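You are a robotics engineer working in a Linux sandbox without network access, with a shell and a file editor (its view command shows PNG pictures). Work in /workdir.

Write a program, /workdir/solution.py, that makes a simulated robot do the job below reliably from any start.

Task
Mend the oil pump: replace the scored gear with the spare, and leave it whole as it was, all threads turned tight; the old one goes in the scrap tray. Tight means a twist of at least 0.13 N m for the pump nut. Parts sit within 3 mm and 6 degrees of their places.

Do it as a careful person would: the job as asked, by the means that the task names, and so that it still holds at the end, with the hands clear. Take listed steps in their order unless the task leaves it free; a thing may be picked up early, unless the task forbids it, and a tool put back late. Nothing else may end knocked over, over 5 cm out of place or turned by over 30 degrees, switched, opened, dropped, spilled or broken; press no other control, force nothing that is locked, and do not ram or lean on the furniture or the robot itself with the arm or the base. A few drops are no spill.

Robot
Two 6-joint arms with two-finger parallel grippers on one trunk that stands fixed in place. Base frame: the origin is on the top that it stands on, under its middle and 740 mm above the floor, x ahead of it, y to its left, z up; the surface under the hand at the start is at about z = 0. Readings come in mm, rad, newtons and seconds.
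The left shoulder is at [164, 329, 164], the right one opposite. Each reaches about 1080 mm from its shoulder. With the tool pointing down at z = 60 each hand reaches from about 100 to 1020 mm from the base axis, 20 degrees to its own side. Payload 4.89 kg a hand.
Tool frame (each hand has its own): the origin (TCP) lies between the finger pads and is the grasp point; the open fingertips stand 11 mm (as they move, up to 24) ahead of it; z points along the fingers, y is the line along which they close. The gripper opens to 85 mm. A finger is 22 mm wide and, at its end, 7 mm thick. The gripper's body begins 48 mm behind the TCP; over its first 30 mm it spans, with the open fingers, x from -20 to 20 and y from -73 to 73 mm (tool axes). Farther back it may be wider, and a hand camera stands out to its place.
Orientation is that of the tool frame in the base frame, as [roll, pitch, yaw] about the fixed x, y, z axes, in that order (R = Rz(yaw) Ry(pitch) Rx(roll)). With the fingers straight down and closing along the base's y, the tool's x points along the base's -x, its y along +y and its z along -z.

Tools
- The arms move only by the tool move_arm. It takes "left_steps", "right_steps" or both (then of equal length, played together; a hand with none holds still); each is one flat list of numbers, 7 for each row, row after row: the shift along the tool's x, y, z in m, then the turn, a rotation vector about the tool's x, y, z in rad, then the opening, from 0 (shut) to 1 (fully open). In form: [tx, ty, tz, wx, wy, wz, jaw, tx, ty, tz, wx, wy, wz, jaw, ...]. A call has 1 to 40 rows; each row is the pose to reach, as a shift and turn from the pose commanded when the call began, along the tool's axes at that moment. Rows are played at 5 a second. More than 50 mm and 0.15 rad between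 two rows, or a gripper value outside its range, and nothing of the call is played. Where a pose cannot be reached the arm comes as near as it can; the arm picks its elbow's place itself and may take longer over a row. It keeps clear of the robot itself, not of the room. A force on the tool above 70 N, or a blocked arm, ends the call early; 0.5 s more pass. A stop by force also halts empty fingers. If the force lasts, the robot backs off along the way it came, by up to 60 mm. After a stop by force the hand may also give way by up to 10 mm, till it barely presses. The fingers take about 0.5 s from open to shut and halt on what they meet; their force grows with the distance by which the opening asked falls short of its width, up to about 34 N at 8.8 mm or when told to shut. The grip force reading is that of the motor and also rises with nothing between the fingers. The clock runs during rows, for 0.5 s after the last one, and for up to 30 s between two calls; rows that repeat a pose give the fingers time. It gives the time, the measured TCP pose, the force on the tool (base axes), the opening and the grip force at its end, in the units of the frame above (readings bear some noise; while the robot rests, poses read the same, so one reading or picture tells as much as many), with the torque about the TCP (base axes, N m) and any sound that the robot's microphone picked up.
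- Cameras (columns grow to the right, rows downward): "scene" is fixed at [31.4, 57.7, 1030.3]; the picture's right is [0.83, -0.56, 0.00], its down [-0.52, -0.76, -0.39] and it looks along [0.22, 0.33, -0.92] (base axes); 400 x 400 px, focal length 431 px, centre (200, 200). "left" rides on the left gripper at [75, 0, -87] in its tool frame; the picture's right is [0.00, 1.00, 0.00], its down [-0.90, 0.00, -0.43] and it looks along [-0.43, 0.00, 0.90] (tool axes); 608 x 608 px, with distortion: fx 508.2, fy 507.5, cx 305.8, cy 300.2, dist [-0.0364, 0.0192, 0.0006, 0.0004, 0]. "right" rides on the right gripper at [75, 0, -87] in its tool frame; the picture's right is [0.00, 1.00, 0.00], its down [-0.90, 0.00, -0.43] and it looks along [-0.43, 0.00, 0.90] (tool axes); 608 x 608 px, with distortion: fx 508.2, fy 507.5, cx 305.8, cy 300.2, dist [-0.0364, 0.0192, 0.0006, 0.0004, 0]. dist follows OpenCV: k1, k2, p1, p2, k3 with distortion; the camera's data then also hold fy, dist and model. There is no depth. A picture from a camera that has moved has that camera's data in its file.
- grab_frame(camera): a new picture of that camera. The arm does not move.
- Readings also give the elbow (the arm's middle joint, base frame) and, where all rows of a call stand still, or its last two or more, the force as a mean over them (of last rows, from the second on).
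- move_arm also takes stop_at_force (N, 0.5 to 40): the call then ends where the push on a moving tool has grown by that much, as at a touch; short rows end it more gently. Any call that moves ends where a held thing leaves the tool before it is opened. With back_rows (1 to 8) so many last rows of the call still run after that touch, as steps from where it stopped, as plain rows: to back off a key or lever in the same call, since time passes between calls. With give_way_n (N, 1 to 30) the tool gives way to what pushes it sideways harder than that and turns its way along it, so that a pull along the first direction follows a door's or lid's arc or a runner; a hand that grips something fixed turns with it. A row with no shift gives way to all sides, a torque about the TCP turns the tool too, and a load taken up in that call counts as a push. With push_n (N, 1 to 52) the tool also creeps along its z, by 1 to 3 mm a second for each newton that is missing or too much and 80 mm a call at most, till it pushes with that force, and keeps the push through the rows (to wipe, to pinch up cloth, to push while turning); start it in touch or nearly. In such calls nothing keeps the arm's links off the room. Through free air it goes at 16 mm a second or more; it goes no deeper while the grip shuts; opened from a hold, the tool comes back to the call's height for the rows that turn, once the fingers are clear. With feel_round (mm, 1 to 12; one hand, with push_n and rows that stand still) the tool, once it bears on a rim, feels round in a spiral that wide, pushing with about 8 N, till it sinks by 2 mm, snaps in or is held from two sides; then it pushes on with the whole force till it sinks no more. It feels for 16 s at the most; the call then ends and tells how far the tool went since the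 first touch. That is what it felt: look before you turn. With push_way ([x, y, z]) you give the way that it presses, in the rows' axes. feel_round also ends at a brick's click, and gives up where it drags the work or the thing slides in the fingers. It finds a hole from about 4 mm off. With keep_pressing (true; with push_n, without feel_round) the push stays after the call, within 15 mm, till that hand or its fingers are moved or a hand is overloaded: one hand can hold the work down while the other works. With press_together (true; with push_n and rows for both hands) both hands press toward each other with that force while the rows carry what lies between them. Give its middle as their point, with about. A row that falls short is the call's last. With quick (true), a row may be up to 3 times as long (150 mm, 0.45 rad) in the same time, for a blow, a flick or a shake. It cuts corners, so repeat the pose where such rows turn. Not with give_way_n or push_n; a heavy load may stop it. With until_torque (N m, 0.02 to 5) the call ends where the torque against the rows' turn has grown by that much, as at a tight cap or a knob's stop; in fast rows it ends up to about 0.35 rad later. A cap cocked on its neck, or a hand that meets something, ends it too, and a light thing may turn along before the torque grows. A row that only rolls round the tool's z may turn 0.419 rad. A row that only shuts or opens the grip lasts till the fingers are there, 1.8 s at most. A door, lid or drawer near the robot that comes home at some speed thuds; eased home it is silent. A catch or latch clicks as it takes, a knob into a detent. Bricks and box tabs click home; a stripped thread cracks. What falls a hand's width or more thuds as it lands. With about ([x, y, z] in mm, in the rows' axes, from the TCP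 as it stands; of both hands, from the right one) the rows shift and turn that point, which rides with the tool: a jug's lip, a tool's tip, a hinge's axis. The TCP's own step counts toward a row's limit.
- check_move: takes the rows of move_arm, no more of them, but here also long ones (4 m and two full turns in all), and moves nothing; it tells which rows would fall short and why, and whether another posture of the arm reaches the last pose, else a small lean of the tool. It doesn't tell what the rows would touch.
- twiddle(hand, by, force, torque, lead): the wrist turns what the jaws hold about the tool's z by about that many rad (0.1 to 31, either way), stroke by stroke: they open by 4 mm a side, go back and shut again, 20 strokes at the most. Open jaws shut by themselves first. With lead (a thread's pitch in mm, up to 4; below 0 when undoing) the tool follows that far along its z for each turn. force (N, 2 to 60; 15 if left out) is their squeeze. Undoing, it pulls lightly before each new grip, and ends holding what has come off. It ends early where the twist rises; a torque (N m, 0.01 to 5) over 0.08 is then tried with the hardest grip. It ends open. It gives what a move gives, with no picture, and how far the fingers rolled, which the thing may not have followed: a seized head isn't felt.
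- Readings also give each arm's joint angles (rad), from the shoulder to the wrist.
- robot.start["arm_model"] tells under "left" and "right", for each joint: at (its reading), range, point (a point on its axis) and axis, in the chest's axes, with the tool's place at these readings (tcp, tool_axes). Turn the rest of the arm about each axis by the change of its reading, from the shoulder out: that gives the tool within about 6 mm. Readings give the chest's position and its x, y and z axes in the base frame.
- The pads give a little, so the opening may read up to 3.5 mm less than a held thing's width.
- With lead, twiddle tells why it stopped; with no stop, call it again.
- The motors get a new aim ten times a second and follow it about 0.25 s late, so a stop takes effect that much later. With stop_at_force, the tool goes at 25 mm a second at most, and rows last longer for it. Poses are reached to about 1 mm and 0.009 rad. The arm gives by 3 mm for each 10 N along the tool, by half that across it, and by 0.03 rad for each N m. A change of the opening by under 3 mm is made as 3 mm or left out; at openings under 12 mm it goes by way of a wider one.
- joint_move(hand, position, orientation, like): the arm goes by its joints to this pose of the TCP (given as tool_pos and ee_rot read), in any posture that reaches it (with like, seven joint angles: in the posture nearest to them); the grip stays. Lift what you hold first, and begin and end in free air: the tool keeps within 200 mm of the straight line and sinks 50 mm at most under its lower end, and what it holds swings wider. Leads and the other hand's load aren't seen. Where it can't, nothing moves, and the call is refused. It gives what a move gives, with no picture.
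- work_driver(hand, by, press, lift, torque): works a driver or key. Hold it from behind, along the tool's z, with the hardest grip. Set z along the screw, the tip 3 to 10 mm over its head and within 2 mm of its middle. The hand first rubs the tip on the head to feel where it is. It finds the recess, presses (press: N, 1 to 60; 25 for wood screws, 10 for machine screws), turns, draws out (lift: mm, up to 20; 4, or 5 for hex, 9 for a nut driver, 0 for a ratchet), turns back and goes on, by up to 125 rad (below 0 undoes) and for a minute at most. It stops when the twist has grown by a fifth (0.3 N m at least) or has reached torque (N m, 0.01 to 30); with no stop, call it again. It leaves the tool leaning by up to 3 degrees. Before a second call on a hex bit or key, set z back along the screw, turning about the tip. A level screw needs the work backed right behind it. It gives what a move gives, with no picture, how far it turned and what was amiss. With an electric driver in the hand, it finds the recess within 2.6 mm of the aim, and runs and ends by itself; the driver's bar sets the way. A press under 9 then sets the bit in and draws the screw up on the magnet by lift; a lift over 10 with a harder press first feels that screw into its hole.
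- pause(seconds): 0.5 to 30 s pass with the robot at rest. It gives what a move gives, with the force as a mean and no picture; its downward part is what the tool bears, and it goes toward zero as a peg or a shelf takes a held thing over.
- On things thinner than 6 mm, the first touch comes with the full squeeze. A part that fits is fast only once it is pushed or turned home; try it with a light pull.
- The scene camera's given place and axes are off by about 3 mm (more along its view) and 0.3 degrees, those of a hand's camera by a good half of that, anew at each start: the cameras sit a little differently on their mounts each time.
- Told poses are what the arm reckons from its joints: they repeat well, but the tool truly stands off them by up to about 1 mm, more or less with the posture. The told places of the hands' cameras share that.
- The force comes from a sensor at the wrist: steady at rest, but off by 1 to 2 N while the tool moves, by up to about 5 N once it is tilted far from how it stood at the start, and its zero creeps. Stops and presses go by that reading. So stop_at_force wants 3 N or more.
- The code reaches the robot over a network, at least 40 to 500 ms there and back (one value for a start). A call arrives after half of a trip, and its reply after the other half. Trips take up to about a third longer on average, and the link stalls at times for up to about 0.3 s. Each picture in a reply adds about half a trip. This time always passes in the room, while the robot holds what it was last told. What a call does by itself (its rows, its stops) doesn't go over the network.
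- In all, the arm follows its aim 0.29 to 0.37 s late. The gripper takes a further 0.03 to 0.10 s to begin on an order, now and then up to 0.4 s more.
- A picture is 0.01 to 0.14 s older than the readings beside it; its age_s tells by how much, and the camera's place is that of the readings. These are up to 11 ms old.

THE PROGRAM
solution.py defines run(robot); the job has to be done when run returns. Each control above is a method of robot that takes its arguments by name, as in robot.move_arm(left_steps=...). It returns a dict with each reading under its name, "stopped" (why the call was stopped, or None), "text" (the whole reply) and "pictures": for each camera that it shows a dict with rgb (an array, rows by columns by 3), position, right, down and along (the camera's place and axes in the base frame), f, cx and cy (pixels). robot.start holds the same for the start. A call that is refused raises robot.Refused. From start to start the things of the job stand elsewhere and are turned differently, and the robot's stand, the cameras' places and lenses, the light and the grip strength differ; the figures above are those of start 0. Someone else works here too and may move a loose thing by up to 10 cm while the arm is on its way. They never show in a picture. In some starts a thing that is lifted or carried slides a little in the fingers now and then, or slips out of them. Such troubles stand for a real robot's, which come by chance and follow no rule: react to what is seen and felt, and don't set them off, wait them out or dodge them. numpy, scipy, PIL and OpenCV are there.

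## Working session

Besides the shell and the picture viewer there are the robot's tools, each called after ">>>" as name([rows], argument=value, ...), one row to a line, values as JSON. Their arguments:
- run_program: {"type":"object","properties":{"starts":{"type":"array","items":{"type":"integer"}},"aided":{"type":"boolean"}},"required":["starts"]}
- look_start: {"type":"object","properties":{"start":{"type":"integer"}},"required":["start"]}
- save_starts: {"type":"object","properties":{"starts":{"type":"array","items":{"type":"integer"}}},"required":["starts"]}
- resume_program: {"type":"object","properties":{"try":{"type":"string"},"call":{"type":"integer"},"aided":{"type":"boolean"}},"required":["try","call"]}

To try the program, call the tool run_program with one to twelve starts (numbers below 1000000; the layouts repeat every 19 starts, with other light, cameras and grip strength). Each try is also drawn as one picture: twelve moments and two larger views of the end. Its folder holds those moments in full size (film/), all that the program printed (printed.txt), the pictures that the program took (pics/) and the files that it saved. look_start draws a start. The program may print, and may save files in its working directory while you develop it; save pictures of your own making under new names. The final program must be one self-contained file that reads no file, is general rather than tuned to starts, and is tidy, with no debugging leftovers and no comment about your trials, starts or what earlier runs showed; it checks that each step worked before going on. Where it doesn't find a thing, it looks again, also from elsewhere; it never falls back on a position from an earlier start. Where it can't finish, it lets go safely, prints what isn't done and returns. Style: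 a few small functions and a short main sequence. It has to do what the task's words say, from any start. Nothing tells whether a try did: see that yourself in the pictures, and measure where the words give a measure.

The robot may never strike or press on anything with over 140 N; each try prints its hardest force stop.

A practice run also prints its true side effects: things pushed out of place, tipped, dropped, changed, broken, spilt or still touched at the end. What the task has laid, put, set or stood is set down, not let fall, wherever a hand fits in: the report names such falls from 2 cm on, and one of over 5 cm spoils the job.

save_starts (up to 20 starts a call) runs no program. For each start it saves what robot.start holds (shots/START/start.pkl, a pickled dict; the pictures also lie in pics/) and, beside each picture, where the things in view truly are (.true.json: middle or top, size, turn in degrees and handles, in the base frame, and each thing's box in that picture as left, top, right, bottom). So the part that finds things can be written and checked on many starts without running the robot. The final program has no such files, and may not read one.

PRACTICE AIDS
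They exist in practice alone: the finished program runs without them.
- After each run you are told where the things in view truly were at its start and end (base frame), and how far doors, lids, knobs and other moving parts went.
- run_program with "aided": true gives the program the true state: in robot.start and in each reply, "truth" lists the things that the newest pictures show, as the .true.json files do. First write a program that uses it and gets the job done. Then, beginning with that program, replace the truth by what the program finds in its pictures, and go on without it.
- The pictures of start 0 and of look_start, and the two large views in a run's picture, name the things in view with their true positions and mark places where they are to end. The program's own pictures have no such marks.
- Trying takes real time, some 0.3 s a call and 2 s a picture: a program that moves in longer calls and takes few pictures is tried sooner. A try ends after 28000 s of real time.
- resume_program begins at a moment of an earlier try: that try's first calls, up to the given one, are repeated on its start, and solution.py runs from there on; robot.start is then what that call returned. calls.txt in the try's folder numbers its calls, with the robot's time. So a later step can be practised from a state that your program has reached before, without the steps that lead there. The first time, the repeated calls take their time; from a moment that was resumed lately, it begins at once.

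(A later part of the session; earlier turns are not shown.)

View /tmp/m.png

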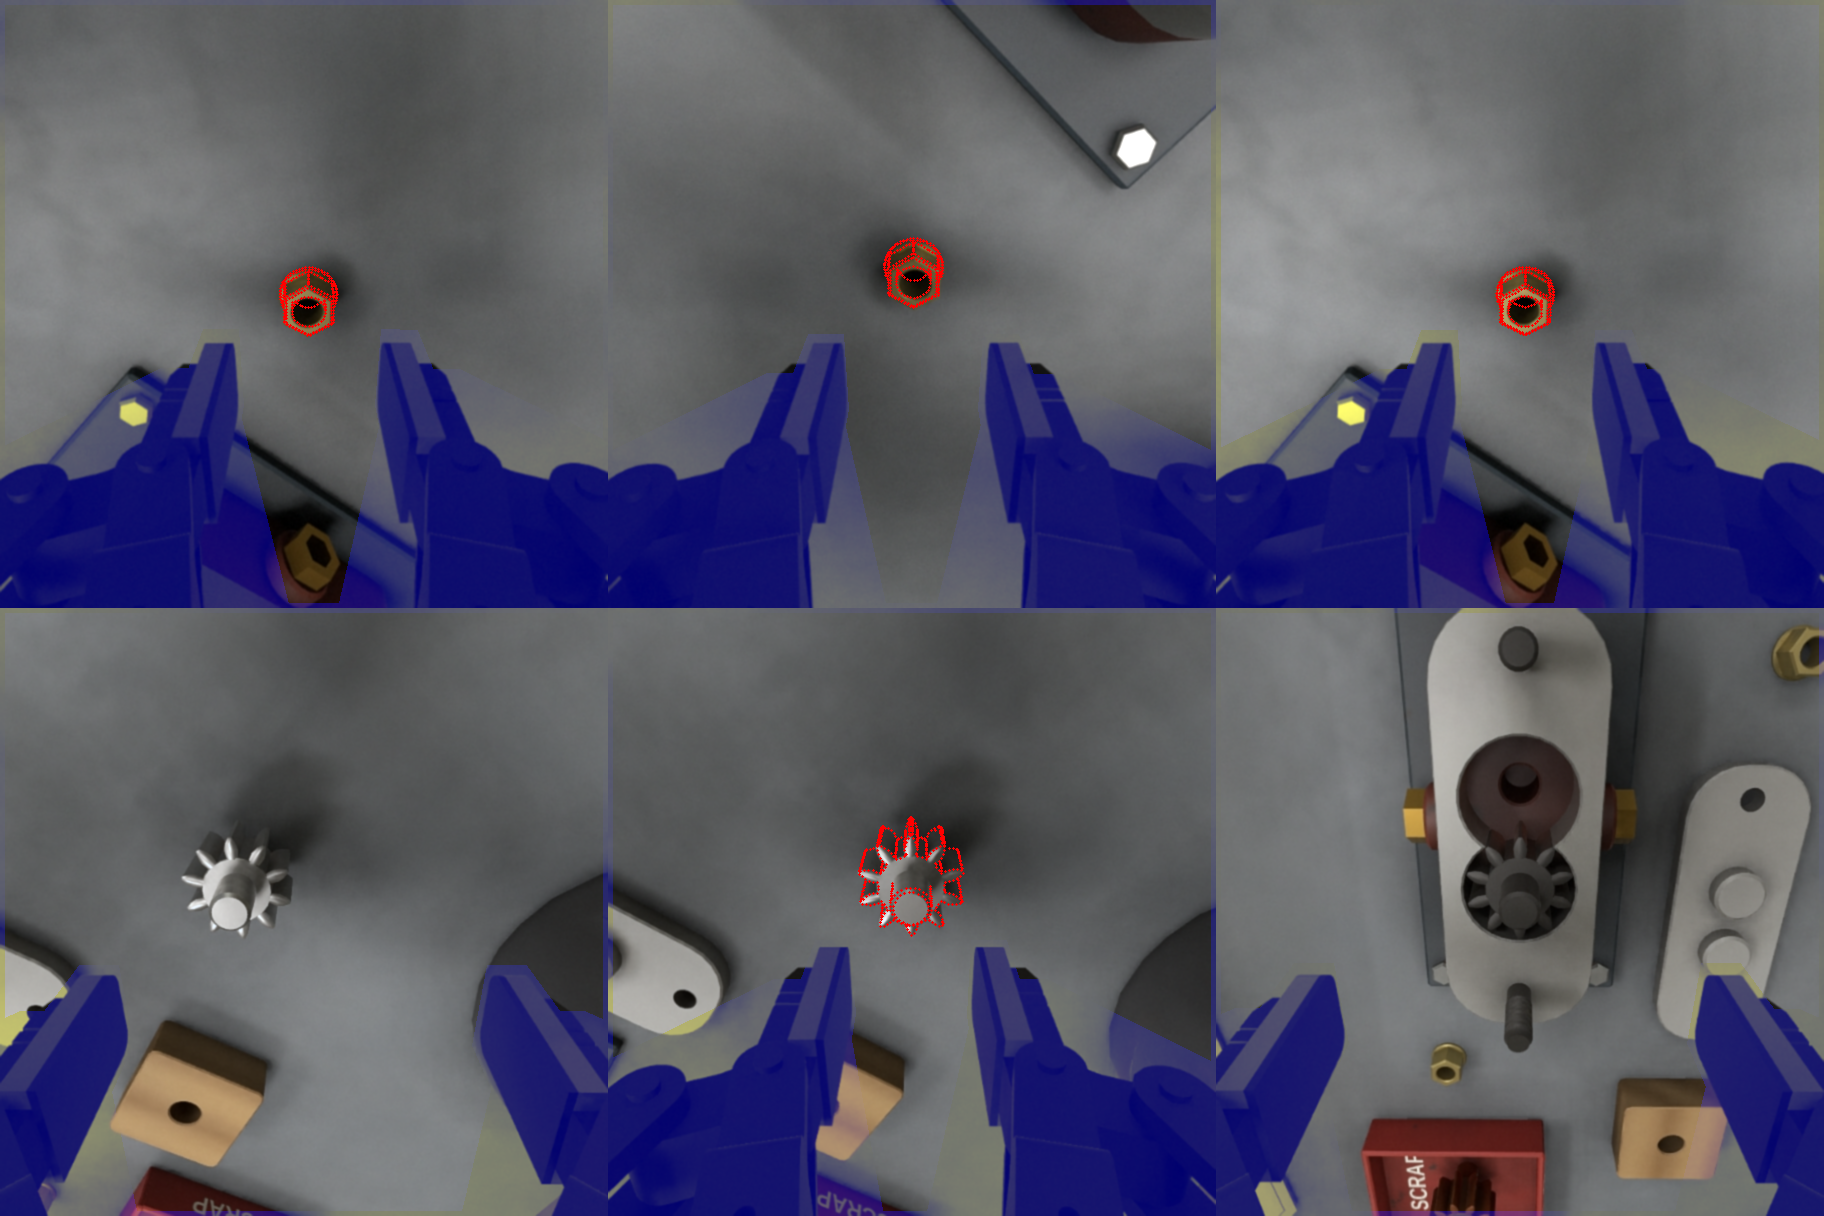

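```bash
cd /workdir && wc -l src/*.py && cat src/a_head.py src/b_parts.py
```

```text
   82 src/a_head.py
  149 src/b_parts.py
  200 src/c_vision.py
  171 src/d_hand.py
  155 src/e_bench.py
  359 src/f_work.py
  275 src/g_steps.py
 1391 total
"""Mend the gear oil pump: swap the scored gear for the spare and close the pump again.

Lengths are in mm and poses are 4 x 4 matrices in the base frame. The right hand does the work.
Parts are found by laying their edge models over the pictures of that hand's camera.
"""
from contextlib import suppress
from dataclasses import dataclass
from itertools import product

import cv2
import numpy as np
from numpy.lib.stride_tricks import sliding_window_view
from scipy import ndimage
from scipy.optimize import least_squares
from scipy.spatial.transform import Rotation

PI = np.pi
inv, norm = np.linalg.inv, np.linalg.norm


class Failed(Exception):
    """A step did not work."""


class OutOfReach(Failed):
    """The arm fell short of a pose."""


# ---------------------------------------------------------------- poses

def shift(x=0.0, y=0.0, z=0.0):
    pose = np.eye(4)
    pose[:3, 3] = x, y, z
    return pose


def turn(x=0.0, y=0.0, z=0.0):
    return turned(Rotation.from_rotvec([x, y, z]))


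def turned(rotation):
    pose = np.eye(4)
    pose[:3, :3] = rotation.as_matrix()
    return pose


def nudge(six):
    return shift(*six[:3]) @ turn(*six[3:])


def apply(pose, points):
    return np.asarray(points) @ pose[:3, :3].T + pose[:3, 3]


def place_of(pose):
    return pose[:3, 3].copy()


def heading(pose):
    return np.arctan2(pose[1, 0], pose[0, 0])


def tilt(pose):
    return np.arccos(np.clip(pose[2, 2], -1, 1))


def wrap(angle, period=2 * PI):
    return (angle + period / 2) % period - period / 2


def score_of(hit):
    return hit[0]


def upright(pose):
    return shift(*place_of(pose)) @ turn(z=heading(pose))


def is_at(pose, goal, across, along):
    """Whether the pose is upright at the goal, within so many mm across and along its axis."""
    offset = place_of(inv(goal) @ pose)
    return norm(offset[:2]) < across and abs(offset[2]) < along and tilt(pose) < 0.1


# ---------------------------------------------------------------- the parts' shapes

def polygon(radius, corners, x, y, phase):
    angles = (np.arange(corners) + phase) * 2 * PI / corners
    return np.c_[x + radius * np.cos(angles), y + radius * np.sin(angles)]


def rounded(length, width, radius):
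    """A rectangle with round corners."""
    outline = []
    for k, (sx, sy) in enumerate([(1, 1), (-1, 1), (-1, -1), (1, -1)]):
        for angle in (k + np.linspace(0, 1, 7 if radius else 1)) * PI / 2:
            outline.append((sx * (length / 2 - radius) + radius * np.cos(angle),
                            sy * (width / 2 - radius) + radius * np.sin(angle)))
    return np.array(outline)


def toothed(slim=0.0):
    """The outline of a gear, with a tooth along x."""
    flank = np.array([(12.1, 1.8), (14.8, 2.3), (17.2, 1.7), (19.5, 0.5)]) * (1, 1 - slim)
    tooth = np.vstack([flank * (1, -1), flank[::-1]])
    return np.vstack([tooth @ turn(z=k * TOOTH)[:2, :2].T for k in range(10)])


def lathe(profile, corners=32, x=0.0, y=0.0, phase=0.0):
    return [(polygon(radius, corners, x, y, phase), z) for radius, z in profile]


def prism(outline, low, high):
    return [(outline, low), (outline, high)]


def outward(outline):
    sides = np.roll(outline, -1, 0) - outline
    return sides[:, ::-1] * (1, -1) / norm(sides, axis=1)[:, None]


def rim_edges(piece, spacing):
    """Rows of point, tangent and twice the outward direction, round each outline of a piece."""
    for outline, z in piece:
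        lengths = norm(np.roll(outline, -1, 0) - outline, axis=1)
        ends, normals = np.cumsum(lengths), outward(outline)
        for s in np.arange(spacing / 2, ends[-1], spacing):
            k = np.searchsorted(ends, s)
            along = normals[k, ::-1] * (-1, 1)
            yield [*(outline[k] + along * (s - ends[k] + lengths[k])), z, *along, 0, *normals[k], *normals[k]]


def side_edges(piece, spacing):
    """Rows of point, tangent and both faces' outward directions, up each corner of a piece."""
    for (below, z0), (above, z1) in zip(piece, piece[1:]):
        normals = outward(below)
        for k in range(len(below)):
            line = np.r_[above[k] - below[k], z1 - z0]
            for s in np.arange(spacing / 2, z1 - z0 - 0.5, spacing) / (z1 - z0):
                yield [*(np.r_[below[k], z0] + s * line), *line / norm(line),
                       *normals[k - 1], *normals[k]]


class Shape:
    """Edges and solid of a thing made of pieces and holes, each a stack of (outline, height)."""
    GRAIN = 0.8

    def __init__(self, pieces, holes=(), spacing=2.0):
        corners = np.vstack([np.c_[o, np.full(len(o), z)] for piece in pieces for o, z in piece])
        self.height, self.radius = corners[:, 2].max(), np.hypot(*corners[:, :2].T).max()
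        self.low = corners.min(0) - 3
        self.size = np.ceil((corners.max(0) + 3 - self.low) / self.GRAIN).astype(int)
        self.solid = np.zeros(self.size[::-1], np.uint8)
        edges = []
        for piece, filled in [(piece, 1) for piece in pieces] + [(hole, 0) for hole in holes]:
            self.fill(piece, filled)
            rows = np.array([*rim_edges(piece, spacing), *side_edges(piece, spacing)])
            edges.append(np.c_[rows[:, :6], rows[:, 6:] * (2 * filled - 1)])
        self.points, self.tangents, self.left, self.right = np.split(np.vstack(edges), [3, 6, 8], axis=1)
        bend = (self.left * self.right).sum(1)
        self.smooth = (bend > 0.6) & (np.abs(self.tangents[:, 2]) > 0.1)
        self.clear = self.points + np.c_[0.45 * (self.left + self.right), np.zeros(len(bend))]
        self.cloud = np.vstack([np.argwhere(self.solid[::3, ::3, ::3])[:, ::-1] * 3 * self.GRAIN + self.low,
                                self.points])
        self.core = ndimage.binary_erosion(self.solid, iterations=3)
        self.fringe = ndimage.binary_dilation(self.solid, iterations=2)

    def fill(self, piece, filled):
        heights = self.low[2] + np.arange(self.size[2]) * self.GRAIN
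        for (below, z0), (above, z1) in zip(piece, piece[1:]):
            for k in np.flatnonzero((heights >= z0) & (heights < z1)):
                outline = below + (above - below) * (heights[k] - z0) / (z1 - z0)
                cells = np.round((outline - self.low[:2]) / self.GRAIN * 16).astype(np.int32)
                cv2.fillPoly(self.solid[k], [cells], filled, shift=4)

    def cells(self, points):
        cells = ((points - self.low) / self.GRAIN + 0.5).astype(int).clip(0, self.size - 1)
        return cells[..., 2], cells[..., 1], cells[..., 0]

    def hides(self, points, eye):
        """Whether the solid stands between these points and the eye, all in its own frame."""
        rays = eye - points
        rays /= norm(rays, axis=1)[:, None]
        steps = np.r_[np.arange(1.5, 24, 1.0), np.arange(24, 2 * self.radius + self.height, 2.5)]
        return self.solid[self.cells(points[:, None] + rays[:, None] * steps[:, None])].any(1)

    def shown_from(self, eye, every=1):
        """The numbers of the edge points that show from the eye; smooth corners show only in profile."""
        rays = (eye - self.points)[:, :2]
        profile = (rays * self.left).sum(1) * (rays * self.right).sum(1) <= 0
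        shown = np.flatnonzero(profile | ~self.smooth)[::every]
        return shown[~self.hides(self.clear[shown], eye)]


TOOTH, FLAT, PITCH = 2 * PI / 10, 2 * PI / 6, 1.5
STUD_X, SHAFT_X = 60.0, 16.0
GEAR_Z, PLATE_Z, NUT_Z, THREAD_Z, STUD_Z = 29.8, 71.0, 82.7, 91.8, 100.5

GEAR_PIECES = [lathe([(5.8, 0), (6.9, 1.1), (6.9, 56.9), (5.8, 58)]),
               [(toothed(0.7), 15.8), (toothed(), 16.7), (toothed(), 40.3)]]
GEAR = Shape(GEAR_PIECES, spacing=1.5)
SHAFT, TEETH = (Shape([piece], spacing=1.0) for piece in GEAR_PIECES)
NUT = Shape([lathe([(10.4, 0), (10.4, 1.9)]), lathe([(9.8, 1.9), (9.8, 14.2), (8.9, 15)], 6, phase=0.5)],
            [lathe([(5.7, 0), (5.7, 15.1)])], spacing=1.2)
PLATE = Shape([[(rounded(150, 56, 24), 0), (rounded(150, 56, 24), 10.7), (rounded(148, 54, 23), 12)]]
              + [lathe([(12, 12), (12, 20.1), (10.5, 21.7)], x=x) for x in (-SHAFT_X, SHAFT_X)],
              [lathe([(5.6, 0), (5.6, 12)], x=x) for x in (-STUD_X, STUD_X)]
              + [lathe([(7.2, 0), (7.2, 17.5)], x=x) for x in (-SHAFT_X, SHAFT_X)])
BODY = Shape([prism(rounded(200.4, 100.4, 0), 0, 8), prism(rounded(150, 56, 24), 8, PLATE_Z)]
             + [lathe([(6.2, 8), (6.2, 13)], 6, x, y) for x in (-90, 90) for y in (-40, 40)]
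             + [lathe([(5, PLATE_Z), (5, STUD_Z - 1.3), (3.8, STUD_Z)], x=x) for x in (-STUD_X, STUD_X)],
             [lathe([(radius, low), (radius, high)], x=x) for x in (-SHAFT_X, SHAFT_X)
              for radius, low, high in ((20.5, 45, PLATE_Z), (7.2, 28, 45))], spacing=3.0)
TRAY = Shape([prism(rounded(109, 109, 0), 0, 26)], [prism(rounded(103, 103, 0), 3.6, 26)], spacing=4.0)
PORTS = Shape([lathe([(11, 0), (11, 96)], 12)])
TRUNK = Shape([lathe([(48, 0), (48, 60)], 12), prism(rounded(150, 84, 0), 60, 102)], spacing=8.0)

# Where fingers can pinch a part however it lies: the middle of the pinch, its line and its width.
PINCHES = {
    GEAR: [((0, 0, 28), (*line, 0), 39) for line in polygon(1, 20, 0, 0, 0)[:10]] + [((0, 0, 29), (0, 0, 1), 58)]
          + [((0, 0, z), (*line, 0), 14) for z in (6, 52) for line in polygon(1, 12, 0, 0, 0)[:6]],
    NUT: [((0, 0, 8), (*line, 0), 19) for line in polygon(1, 12, 0, 0, 0)[:6]] + [((0, 0, 7.5), (0, 0, 1), 15)],
    PLATE: [((x, 0, 6), (0, 1, 0), 56) for x in (-45, -25, 0, 25, 45)] + [((0, 0, 17), (1, 0, 0), 56)]
           + [((x, y, 6), (0, 0, 1), 12) for x in (-42, 42) for y in (-16, 16)]}
# The tilt from which a part comes to stand when it is let go.
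RIGHTS_ITSELF = {GEAR: 0.1, NUT: 0.6, PLATE: 1.35}
# How well its edges commonly agree with a picture of it, and the share of that which is proof enough.
CLARITY = {GEAR: 0.57, NUT: 0.74, PLATE: 0.82, TRAY: 0.8}
SURE = {GEAR: 0.56, NUT: 0.56, PLATE: 0.7, TRAY: 0.56}
# The tilts at which a fallen part comes to rest, the steadiest first.
FALLEN = {GEAR: (PI / 2, 0.9, 2.16), NUT: (1.72, PI), PLATE: (PI,), TRAY: ()}
```

```bash
cd /workdir && cat src/c_vision.py
```

```text
# ---------------------------------------------------------------- pictures

BRASS, RUST, RED, GREY = (46, 12, 0.35, 1), (20, 12, 0.4, 1), (2, 12, 0.4, 1), (0, 180, 0, 0.3)
# In the tool frame: the hand's camera, and the way from there to a thing in the fingers.
CAMERA, SIGHT = (75, 0, -87), (-0.54, 0, 0.84)


def fingertip(width):
    """How far the fingers stand ahead of the TCP at this opening."""
    return np.interp(width, [17, 25, 40, 60, 85], [24, 23.6, 22.4, 18.5, 10.7])


def finger_blocks(width):
    """Corners of convex blocks, in the tool frame, that enclose the fingers and their links."""
    half, tip = width / 2, fingertip(width)
    pad = [(11.5, y, z) for y in (half - 0.8, half + 8) for z in (tip + 0.7, tip - 40)]
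    link = [(9, half + 15, tip - 13), (9, half, tip - 13), (14, half, tip - 40), (14, half + 20, tip - 36),
            (15, half + 45, -48), (20, max(half - 30, 0), -62), (20, 75, -62)]
    return [np.vstack([np.multiply(block, (x, y, 1)) for x in (-1, 1)]) for block in (pad, link) for y in (-1, 1)]


class View:
    """A picture of the hand's camera, freed of distortion and colour cast, with its place."""

    def __init__(self, picture, tool, width, mount, white=None):
        self.lens = np.array([[picture["f"], 0, picture["cx"]], [0, picture["fy"], picture["cy"]], [0, 0, 1]])
        axes = np.c_[picture["right"], picture["down"], picture["along"]]
        self.pose = shift(*picture["position"]) @ turn(*Rotation.from_matrix(axes).as_rotvec()) @ mount
        rgb = cv2.undistort(picture["rgb"], self.lens, np.array(picture["dist"]))
        self.tool, self.size = tool, np.array(rgb.shape[1::-1])
        self.open = np.pad(np.ones(self.size[::-1] - 10, np.uint8), 5)
        for block in finger_blocks(width):
            outline = cv2.convexHull(self.project(apply(tool, block)).round().astype(np.int32))
            cv2.fillConvexPoly(self.open, outline, 0)
        self.white = np.median(rgb[self.open > 0], axis=0) if white is None else white
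        self.image = cv2.GaussianBlur((rgb * (100 / self.white)).astype(np.float32), (0, 0), 0.7)
        self.grains = {}

    def project(self, points, pose=None):
        rays = apply(inv(self.pose if pose is None else pose), points) @ self.lens.T
        return rays[..., :2] / np.maximum(rays[..., 2:], 1)

    def ground(self, pixel, z):
        """The point at this height that a pixel shows."""
        ray = self.pose[:3, :3] @ inv(self.lens) @ np.r_[pixel, 1]
        return place_of(self.pose) + ray * (z - self.pose[2, 3]) / ray[2]

    def sees(self, pixels):
        cells = pixels.round().astype(int).clip(0, self.size - 1)
        return self.open[cells[..., 1], cells[..., 0]] > 0

    def at(self, layer, points):
        """The values of a layer of the picture where these points show."""
        cells = self.project(points).round().astype(int).clip(0, self.size - 1)
        return layer[cells[..., 1], cells[..., 0]]

    def tinted(self, tint):
        """Where the picture has a tint: hue, its tolerance, least and greatest saturation."""
        hue, saturation, _ = cv2.split(cv2.cvtColor(cv2.blur(self.image, (3, 3)), cv2.COLOR_RGB2HSV))
        return (np.abs(wrap(hue - tint[0], 360)) <= tint[1]) & (saturation >= tint[2]) & (saturation <= tint[3])

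    def bare(self):
        """Where the picture shows the bare bench: wide stretches of smooth grey."""
        smooth = cv2.GaussianBlur(self.image, (0, 0), 1.2)
        mean = smooth.mean(2)
        plain = (np.hypot(*np.gradient(mean)) < 0.018 * mean + 0.4) & (np.ptp(smooth, axis=2) < 0.13 * mean)
        plain = ndimage.binary_opening(plain & (mean > 40) & (self.open > 0), iterations=2)
        labels = ndimage.label(plain)[0]
        return plain & (np.bincount(labels.ravel())[labels] > 0.025 * plain.size)

    def grain(self, scale, tint):
        """Edges near a tint as complex numbers of twice their normal's angle, near 1 in size where clear."""
        if (scale, tint) not in self.grains:
            image, near = (cv2.resize(layer.astype(np.float32), None, fx=scale, fy=scale,
                                      interpolation=cv2.INTER_AREA) for layer in (self.image, self.tinted(tint)))
            slope = cv2.Sobel(image, -1, 1, 0) + 1j * cv2.Sobel(image, -1, 0, 1)
            square = ndimage.gaussian_filter((slope ** 2).sum(2), 0.8)
            power = ndimage.gaussian_filter((np.abs(slope) ** 2).sum(2), 0.8)
            gate = cv2.dilate(near, np.ones((7, 7))) * cv2.resize(self.open, near.shape[::-1])
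            self.grains[scale, tint] = (square * gate / (power + 4 * np.median(power) + 60)).astype(np.complex64)
        return self.grains[scale, tint]

    def edges(self, shape, pose, others=(), every=1):
        """A shape's edge points that face the camera: their places, pixels, normals and lengths there."""
        eye = place_of(self.pose)
        shown = shape.shown_from(apply(inv(pose), eye), every)
        for other, place in others:
            if place is not pose and norm((place - pose)[:2, 3]) < shape.radius + other.radius + 60:
                shown = shown[~other.hides(apply(inv(place) @ pose, shape.clear[shown]), apply(inv(place), eye))]
        points = apply(pose, shape.points[shown])
        pixels = self.project(points)
        along = self.project(apply(pose, shape.points[shown] + 0.1 * shape.tangents[shown])) - pixels
        lengths = norm(along, axis=1) + 1e-9
        return points, pixels, along[:, ::-1] * (1, -1) / lengths[:, None], lengths

    def match(self, shape, pose, others, reach):
        """For each edge point that shows, the picture's edge nearby: points, pixels, normals, weights."""
        points, pixels, normals, _ = self.edges(shape, pose, others)
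        seen = self.sees(pixels)
        points, pixels, normals = points[seen], pixels[seen], normals[seen]
        if not seen.any():
            return points, pixels, normals, np.zeros(0)
        steps, profile = np.arange(-reach - 1, reach + 1.01, 0.5), 0
        for aside in (-1, 0, 1):
            line = (pixels + aside * normals[:, ::-1] * (1, -1))[:, None] + steps[:, None] * normals[:, None]
            profile = profile + cv2.remap(self.image, line.astype(np.float32), None, cv2.INTER_CUBIC) / 3
        slope = norm(profile[:, 2:] - profile[:, :-2], axis=2)
        peak = (slope[:, 1:-1] >= slope[:, :-2]) & (slope[:, 1:-1] > slope[:, 2:])
        best = (peak * np.sqrt(slope[:, 1:-1]) * np.exp(-(steps[2:-2] / reach) ** 2)).argmax(1)
        before, top, after = (slope[np.arange(len(points)), best + k] for k in range(3))
        offset = steps[best + 2] + 0.25 * (before - after) / np.minimum(before - 2 * top + after, -1e-6)
        weights = (top >= np.maximum(before, after)) * (top > 3) * top / (top + 8)
        return points, pixels + offset.clip(-reach, reach)[:, None] * normals, normals, weights

    def agreement(self, shape, pose, tint, others=()):
        """How well a shape's edges follow those of the picture: 0 by chance, 1 at best."""
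        _, pixels, normals, lengths = self.edges(shape, pose, others)
        seen = self.sees(pixels)
        cells = pixels[seen].round().astype(int)
        accord = (self.grain(1, tint)[cells[:, 1], cells[:, 0]] * (normals[seen] @ (1, -1j)) ** 2).real
        return accord @ lengths[seen] / max(lengths[seen].sum(), 0.4 * lengths.sum(), 1e-6)


def fit(views, things, give, others=(), axes=np.eye(4), loose_mount=False, reaches=(6, 4, 2.5, 2)):
    """The motion that lays things, as (shape, pose), on the pictures, and that of the camera on its mount.

    give tells how far they may be off along and about the axes, in mm and rad.
    """
    frame = axes.copy()
    frame[:3, 3] = middle_of(*things[0])
    give = np.r_[give, [2, 2, 2, 0.004, 0.004, 0.004] if loose_mount else np.zeros(6)]
    free, told = np.eye(12)[give > 0] * give, [view.pose for view in views]

    def motions(x):
        return frame @ nudge((x @ free)[:6]) @ inv(frame), nudge((x @ free)[6:])

    def misses(x, found, soft):
        motion, mount = motions(x)
        gaps = np.concatenate([((view.project(apply(motion, points), pose @ mount) - pixels) * normals).sum(1) * weights
                               for view, pose, points, pixels, normals, weights in found])
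        return np.r_[np.sign(gaps) * soft * np.sqrt(np.log1p((gaps / soft) ** 2)), x]

    x = np.zeros(len(free))
    for reach in reaches:
        motion, found = motions(x)[0], []
        moved = [(shape, motion @ pose) for shape, pose in things]
        for view, pose in zip(views, told):
            for thing in moved:
                points, *rest = view.match(*thing, [*moved, *others], reach)
                found.append((view, pose, apply(inv(motion), points), *rest))
        x = least_squares(misses, x, args=(found, reach / 4), max_nfev=20).x
        for view, pose in zip(views, told):
            view.pose = pose @ motions(x)[1]
    return motions(x)


def middle_of(shape, pose):
    return apply(pose, (0, 0, shape.height / 2))


def probe(view, shape, pose, windows, scale):
    """Slide a shape across a window of the picture; gives the best score and the pose there."""
    points, pixels, normals, lengths = view.edges(shape, pose, every=1 + len(shape.points) // 700)
    reach = windows.shape[-1] // 2
    cells = ((pixels + 0.5) * scale - 0.5).round().astype(int) + reach + 1
    cells = cells.clip(0, np.array(windows.shape[1::-1]) - 1)
    weights = (lengths * (normals @ (1, -1j)) ** 2 / lengths.sum()).astype(np.complex64)
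    scores = np.tensordot(weights, windows[cells[:, 1], cells[:, 0]], 1).real
    step = (np.array(np.unravel_index(scores.argmax(), scores.shape))[::-1] - reach) / scale
    centre = lengths @ points / lengths.sum()
    return scores.max(), shift(*(view.ground(view.project(centre) + step, centre[2]) - centre)) @ pose


def search(view, shape, tint, rests, allowed, count=4):
    """The likeliest poses of a shape in a picture, among rests shifted to where allowed(pose) holds."""
    if not rests:
        return []
    z = middle_of(shape, rests[0])[2]
    distance = norm(view.ground(view.size / 2, z) - place_of(view.pose))
    scale = min(1, round(24 * distance / view.lens[0, 0] / shape.radius, 2))
    grain = view.grain(scale, tint)
    wide, narrow = (sliding_window_view(np.pad(grain, 2 * reach + 1), (2 * reach + 1,) * 2) for reach in (18, 5))
    busy = cv2.dilate(cv2.blur(np.abs(grain), (30, 30)), np.ones((36, 36))) > 0.12
    found = []
    for row in range(14, grain.shape[0], 32):
        for column in range(14, grain.shape[1], 32):
            tile = shift(*view.ground(np.array([column, row]) / scale, z)[:2])
            if busy[row, column] and allowed(tile @ rests[0], 24 * distance / view.lens[0, 0] / scale):
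                found += [probe(view, shape, tile @ rest, wide, scale) for rest in rests]
    distinct = []
    for _, pose in sorted(found, key=score_of, reverse=True):
        middle = middle_of(shape, pose)
        if len(distinct) < 2 * count and allowed(pose, 0) and all(
                norm(middle - other) > 0.6 * shape.radius for other in distinct):
            distinct.append(middle)
    found = [max((probe(view, shape, shift(*middle[:2]) @ rest, narrow, scale) for rest in rests),
                 key=score_of) for middle in distinct]
    return sorted(found, key=score_of, reverse=True)[:count]
```

```bash
cd /workdir && cat src/d_hand.py src/e_bench.py
```

```text
# ---------------------------------------------------------------- the arm

OPEN, SHUT, GAP = 85.0, 0.0, 17.0
DOWN = turn(y=PI)
Z, YAW = np.eye(6)[2:4]
BASES = {"left": np.array([60.0, 420.0]), "right": np.array([60.0, -420.0])}


def pose_of(stance):
    """A stance is x, y, z, yaw, lean and tip of the tool; with no lean and tip the fingers point down."""
    return shift(*stance[:3]) @ turned(Rotation.from_euler("ZYX", stance[3:])) @ DOWN


def stance_of(pose, near):
    """The stance of a tool pose, with its yaw within half a turn of near."""
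    yaw, lean, tip = Rotation.from_matrix((pose @ DOWN)[:3, :3]).as_euler("ZYX")
    return np.r_[place_of(pose), near + wrap(yaw - near), lean, tip]


def backed(stance, distance):
    """The stance drawn back along the fingers."""
    return np.r_[apply(pose_of(stance), (0, 0, -distance)), stance[3:]]


def raised(stance, height):
    return np.r_[stance[:2], max(stance[2], height), stance[3:]]


def rows_along(way, step, swing):
    """The stances that follow the first of a way, at most a step and a swing apart."""
    rows = []
    for start, end in zip(way, way[1:]):
        count = max(1, norm((end - start)[:3]) / step, np.abs(end - start)[3:].sum() / swing)
        rows += list(np.linspace(start, end, int(np.ceil(count)) + 1)[1:])
    return rows


def arch(heights):
    """The numbers of the heights at which a string drawn taut over them bends or ends."""
    corners = [0]
    while corners[-1] < len(heights) - 1:
        rises = heights[corners[-1] + 1:] - heights[corners[-1]] - 0.3
        corners.append(corners[-1] + 1 + (rises / np.arange(1, len(rises) + 1)).argmax())
    return corners


def hand_points(width):
    """Points all through pads, links, body, camera, side box and flange, in the tool frame."""
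    half, tip = width / 2, fingertip(width)
    boxes = [((-11, 11), (half + 1, half + 7), (tip - 38, tip)), ((-9, 9), (half + 7, half + 15), (tip - 38, tip - 14)),
             ((-15, 15), (half + 7, half + 29), (-48, tip - 40)), ((-20, 20), (0, 73), (-82, -48)),
             ((55, 91), (0, 24), (-112, -79)), ((91, 102), (0, 24), (-108, -96)), ((-58, -20), (0, 22), (-120, -78)),
             ((-42, 42), (0, 42), (-104, -98)), ((-45, 45), (0, 45), (-170, -165))]
    points = np.array([point for box in boxes for point in product(
        *(np.linspace(low, high, 2 + int((high - low) / 10)) for low, high in box))])
    return np.vstack([points, points * (1, -1, 1)])


def wrist_joints(pose):
    """The middles of the three housings of the right arm's wrist, from the hand inward."""
    outer = apply(pose, (0, 0, -242))
    arm = outer[:2] - BASES["right"]
    plane = np.arctan2(arm[1], arm[0]) - np.arcsin(min(133 / norm(arm), 1))
    across = np.array([-np.sin(plane), np.cos(plane), 0])
    link = np.cross(across, pose[:3, 2])
    inner = outer + 100 * link / norm(link)
    return outer, inner, inner - 127 * across


def wrist_points(pose):
    """Points under the wrist's housings."""
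    under = np.array([(x, y, -70) for x, y in product(np.linspace(-55, 55, 5), repeat=2)])
    return np.vstack([joint + under for joint in wrist_joints(pose)])


def stretch(pose):
    """How far the right arm has to reach beyond what it does with ease."""
    return max(norm(wrist_joints(pose)[2] - np.r_[BASES["right"], 164]) - 740, 0)


class Hand:
    """One arm: where it is, where it was told to be, and what it carries."""

    def __init__(self, robot, side):
        self.robot, self.side = robot, side
        self.read(robot.start)
        self.aim, self.jaw = self.stance, OPEN
        self.held = self.grip = self.sighted = self.white = None
        self.mount = np.eye(4)

    def call(self, control, **arguments):
        try:
            return getattr(self.robot, control)(**arguments)
        except self.robot.Refused as refusal:
            raise Failed(f"the robot refused: {refusal}") from refusal

    def read(self, reply):
        joints = reply[self.side + "_joint angles"]
        self.pose = shift(*reply[self.side + "_tool_pos"]) @ turned(
            Rotation.from_euler("xyz", reply[self.side + "_ee_rot"]))
        self.stance = stance_of(self.pose, joints[0] - joints[6])
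        self.mid_yaw = joints[0]
        self.width = reply[self.side + "_gripper_width"]
        self.push = reply[self.side + "_force"][2]
        self.stopped = reply["stopped"] or ""

    def rows(self, stances):
        """The stances as rows for the robot, with turns that go on smoothly past half a turn."""
        values, spin = [], np.zeros(3)
        for stance in stances:
            step = inv(pose_of(self.aim)) @ pose_of(stance)
            short = Rotation.from_matrix(step[:3, :3]).as_rotvec()
            long = short * (1 - 2 * PI / norm(short)) if norm(short) > 0.1 else short
            spin = long if norm(long - spin) < norm(short - spin) else short
            values += [*step[:3, 3] / 1000, *spin, self.jaw / OPEN]
        return {self.side + "_steps": [float(value) for value in values]}

    def reaches(self, *way):
        """Whether the arm can go through these stances."""
        rows = self.rows(rows_along([self.aim, *way], 120, 0.6)[:40])
        return "short" not in self.call("check_move", **rows)["text"]

    def go(self, *way, step=42, swing=0.14, **stops):
        """Move through these stances; tells whether one of the stops asked for ended the move."""
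        stances = rows_along([self.aim, *way], step, swing)
        for k in range(0, len(stances), 40):
            reply = self.call("move_arm", **self.rows(stances[k:k + 40]), **stops)
            self.read(reply)
            short = "out of reach" in reply["text"]
            self.aim = self.stance if self.stopped or short else stances[k:k + 40][-1]
            if self.held and ("left the tool" in self.stopped or self.width < self.jaw + 4):
                lost, self.held = self.held, None
                raise Failed(f"the {lost.name} slipped out of the fingers")
            if self.stopped and not (stops and "asked" in self.stopped):
                raise Failed("the arm was " + self.stopped)
            if short:
                raise OutOfReach("the arm does not reach there")
            if self.stopped:
                return True
        return False

    def set_jaw(self, jaw):
        self.jaw = jaw
        self.go(self.aim, self.aim)

    def let_go(self, gap=GAP):
        self.held = None
        self.set_jaw(min(self.width + gap, OPEN))

    def twiddle(self, **options):
        self.held = None
        self.read(self.call("twiddle", hand=self.side, **options))
        self.aim, self.jaw = self.stance, self.width

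    def look(self):
        """Take a picture; the hand has to be at rest in free air."""
        reply = self.call("grab_frame", camera=self.side)
        view = View(reply["pictures"][self.side], self.pose, self.width, self.mount, self.white)
        self.aim, self.white = self.stance, view.white
        return view


def park(hand):
    """Swing the left arm out to its side, away from the work."""
    base = BASES["left"]
    arm = hand.aim[:2] - base
    start = np.arctan2(arm[1], arm[0])
    hand.go(*[np.r_[base + radius * np.array([np.cos(angle), np.sin(angle)]), 420, hand.aim[3] + angle - start, 0, 0]
              for radius, angle in np.linspace((norm(arm), start), (560, 2.1), 13)])


# ---------------------------------------------------------------- what is known of the bench

@dataclass(eq=False)
class Part:
    name: str
    shape: Shape
    tint: tuple
    period: float = 2 * PI  # the turn about its axis after which it looks the same
    grasp_z: float = 0.0    # the TCP's height over its foot when it is held
    width: float = 0.0      # its width between the fingers
    pose: np.ndarray = None
    handled: bool = False

    def middle(self):
        return middle_of(self.shape, self.pose)

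    def moved(self, pose, motion):
        """The pose after a motion about the part's middle."""
        middle = shift(*middle_of(self.shape, pose))
        return middle @ motion @ inv(middle) @ pose

    def spins(self, pose):
        """The pose, turned about the part's axis in every way that looks different."""
        count = round(self.period / 0.1)
        return [pose @ turn(z=wrap(k * self.period / count, self.period)) for k in range(count)]

    def grasps(self):
        """Tool poses, in the part's frame, that hold it from above along its axis."""
        first, step = {PLATE: (0, PI), NUT: (PI / 2, FLAT), GEAR: (0, PI / 12)}[self.shape]
        return [shift(z=self.grasp_z) @ turn(z=first + yaw) @ DOWN for yaw in np.arange(0, 2 * PI - 0.01, step)]

    def rests(self, z, tilts):
        """Its poses on a level of this height at these tilts, with its middle over the origin."""
        rests = []
        for slope in tilts:
            pose = turn(y=slope) @ turn(z=TOOTH / 2 * (self.shape is GEAR)) @ shift(z=-self.shape.height / 2)
            pose = shift(z=z - apply(pose, self.shape.points)[:, 2].min()) @ pose
            rests += self.spins(pose) if slope in (0, PI) else [turn(z=k * PI / 24) @ pose for k in range(48)]
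        return rests


class Bench:
    """The parts, and maps of where the bench is bare and how high things stand on it."""
    CELL, CORNER, SIZE = 3.0, np.array([-150.0, -450.0]), np.array([300, 360])

    def __init__(self):
        self.body, self.ports = Part("pump", BODY, GREY), Part("ports", PORTS, BRASS)
        self.tray = Part("scrap tray", TRAY, RED, PI / 2)
        self.plate = Part("end plate", PLATE, GREY, PI, 21.5, 56)
        self.nuts = [Part(name, NUT, BRASS, FLAT, 28.3, 17) for name in ("first nut", "second nut")]
        self.drive, self.scored, self.spare = (Part(name, GEAR, tint, TOOTH, 68, 14) for name, tint in (
            ("drive gear", GREY), ("scored gear", RUST), ("spare gear", GREY)))
        self.parts = [Part("trunk", TRUNK, GREY, pose=np.eye(4)), self.body, self.ports, self.tray, self.plate,
                      *self.nuts, self.drive, self.scored, self.spare]
        self.places = np.moveaxis(np.indices(self.SIZE), 0, 2) * self.CELL + self.CORNER
        self.bare = np.zeros(self.SIZE, bool)

    def seat(self, x, z):
        """A pose on the pump's long axis."""
        return self.body.pose @ shift(x, 0, z)

    def cells(self, points):
        cells = np.round((points[..., :2] - self.CORNER) / self.CELL).astype(int).clip(0, self.SIZE - 1)
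        return cells[..., 0], cells[..., 1]

    def distance_to(self, region):
        return ndimage.distance_transform_edt(~region) * self.CELL if region.any() else np.full(self.SIZE, np.inf)

    def things(self, *without):
        return [(part.shape, part.pose) for part in self.parts if part.pose is not None and part not in without]

    def note_bare(self, views):
        pixels = [view.project(np.dstack([self.places, np.zeros(self.SIZE)])) for view in views]
        for view, spots in zip(views, pixels):
            self.bare &= ~view.sees(spots)
        for view, spots in zip(views, pixels):
            self.bare |= cv2.remap(view.bare().astype(np.uint8), spots.astype(np.float32), None, cv2.INTER_NEAREST) > 0

    def heights(self, *without):
        """How high the known parts stand."""
        heights = np.zeros(self.SIZE)
        for shape, pose in self.things(*without):
            cloud = apply(pose, shape.cloud)
            np.maximum.at(heights, self.cells(cloud), cloud[:, 2])
        return ndimage.grey_closing(heights, 2)

    def explained(self):
        """Where the bench is bare or a known part stands, except in the alleys between big unknown things."""
        known = self.bare | ndimage.maximum_filter(self.heights() > 0, 7)
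        cores = self.distance_to(known) > 80
        return known & (self.distance_to(self.distance_to(cores) > 215) < 141)

    def dangers(self, *without):
        """Heights to keep over: known parts and unknown things, which are taken to be tall, with a margin."""
        depth = self.distance_to(self.explained())
        unknown = np.where(depth > self.CELL, (20 + 2 * depth).clip(85, 270), 0)
        return ndimage.maximum_filter(np.maximum(self.heights(*without), unknown), 5)

    def roominess(self, span):
        return ndimage.uniform_filter(self.explained().astype(float), int(span / self.CELL))

    def hiding_places(self, part, z):
        """A test of whether the part can lie somewhere on the level of this height."""
        heights = self.heights(part)
        likely = (np.abs(heights - z) < 24) & (~self.bare | (heights > 0))
        likely &= self.roominess(2 * part.shape.radius + 80) > (0.35 if part is self.tray else 0.55)
        distance = self.distance_to(likely)
        return lambda pose, slack: distance[self.cells(middle_of(part.shape, pose))] <= slack + 5

    def promise(self, part):
        """A map of what speaks for the part being there: something unknown of its size, out in the open."""
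        radius = part.shape.radius
        return 0.5 * (self.roominess(2 * radius + 80) - 0.9) + 0.15 * (1 - self.roominess(1.4 * radius))

    def likelihood(self, part, pose):
        """0 if the bench or another part is in the way of this pose, 1 if one of them bears it, else a little less."""
        cloud, others = apply(pose, part.shape.cloud), self.things(part)
        insides = [(shape, shape.cells(apply(inv(place), cloud))) for shape, place in others]
        if cloud[:, 2].min() < -3 or any(shape.core[cells].mean() > 0.04 for shape, cells in insides):
            return 0
        return 1 if cloud[:, 2].min() < 2 or any(shape.fringe[cells].any() for shape, cells in insides) else 0.85

    def is_twin(self, part, pose, view):
        """Whether the picture shows another part of the same shape where it would show this one."""
        eye = place_of(view.pose)
        ray = middle_of(part.shape, pose) - eye
        return any(shape is part.shape and norm(np.cross(middle_of(shape, place) - eye, ray)) < 13 * norm(ray)
                   for shape, place in self.things(part))

    def free_spots(self, part):
        """Upright poses on the bare bench with room round the part, the handiest first.

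        Small parts keep off the pump's sides, where the plate passes.
        """
        room = self.distance_to(~ndimage.binary_closing(self.bare) | (self.heights(part) > 0))
        crowding = 1 - self.roominess(2 * part.shape.radius + 170)
        centres = self.places[::4, ::4][room[::4, ::4] > 35]
        costs = norm(centres - part.middle()[:2], axis=1) + 600 * crowding[self.cells(centres)]
        costs += 2 * np.maximum(np.abs(norm(centres - BASES["right"], axis=1) - 530) - 170, 0)
        if part is not self.plate:
            costs += 100 * (np.abs((centres - self.body.pose[:2, 3]) @ self.body.pose[:2, 0]) < 115)
        spots = []
        for swing in (0, PI / 2):
            turning = turn(z=heading(self.body.pose) + swing)
            outline = apply(turning, part.shape.points[::8])[:, :2]
            lack = np.maximum(35 - room[self.cells(centres[:, None] + outline)].min(1), 0)
            spots += [(cost + 40 * swing, shift(*centre) @ turning)
                      for cost, centre in zip((costs + 12 * lack)[lack < 18], centres[lack < 18])]
        distinct = []
        for _, spot in sorted(spots, key=score_of):
            if len(distinct) < 12 and all(norm(place_of(spot - other)) > 30 for other in distinct):
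                distinct.append(spot)
        return distinct
```

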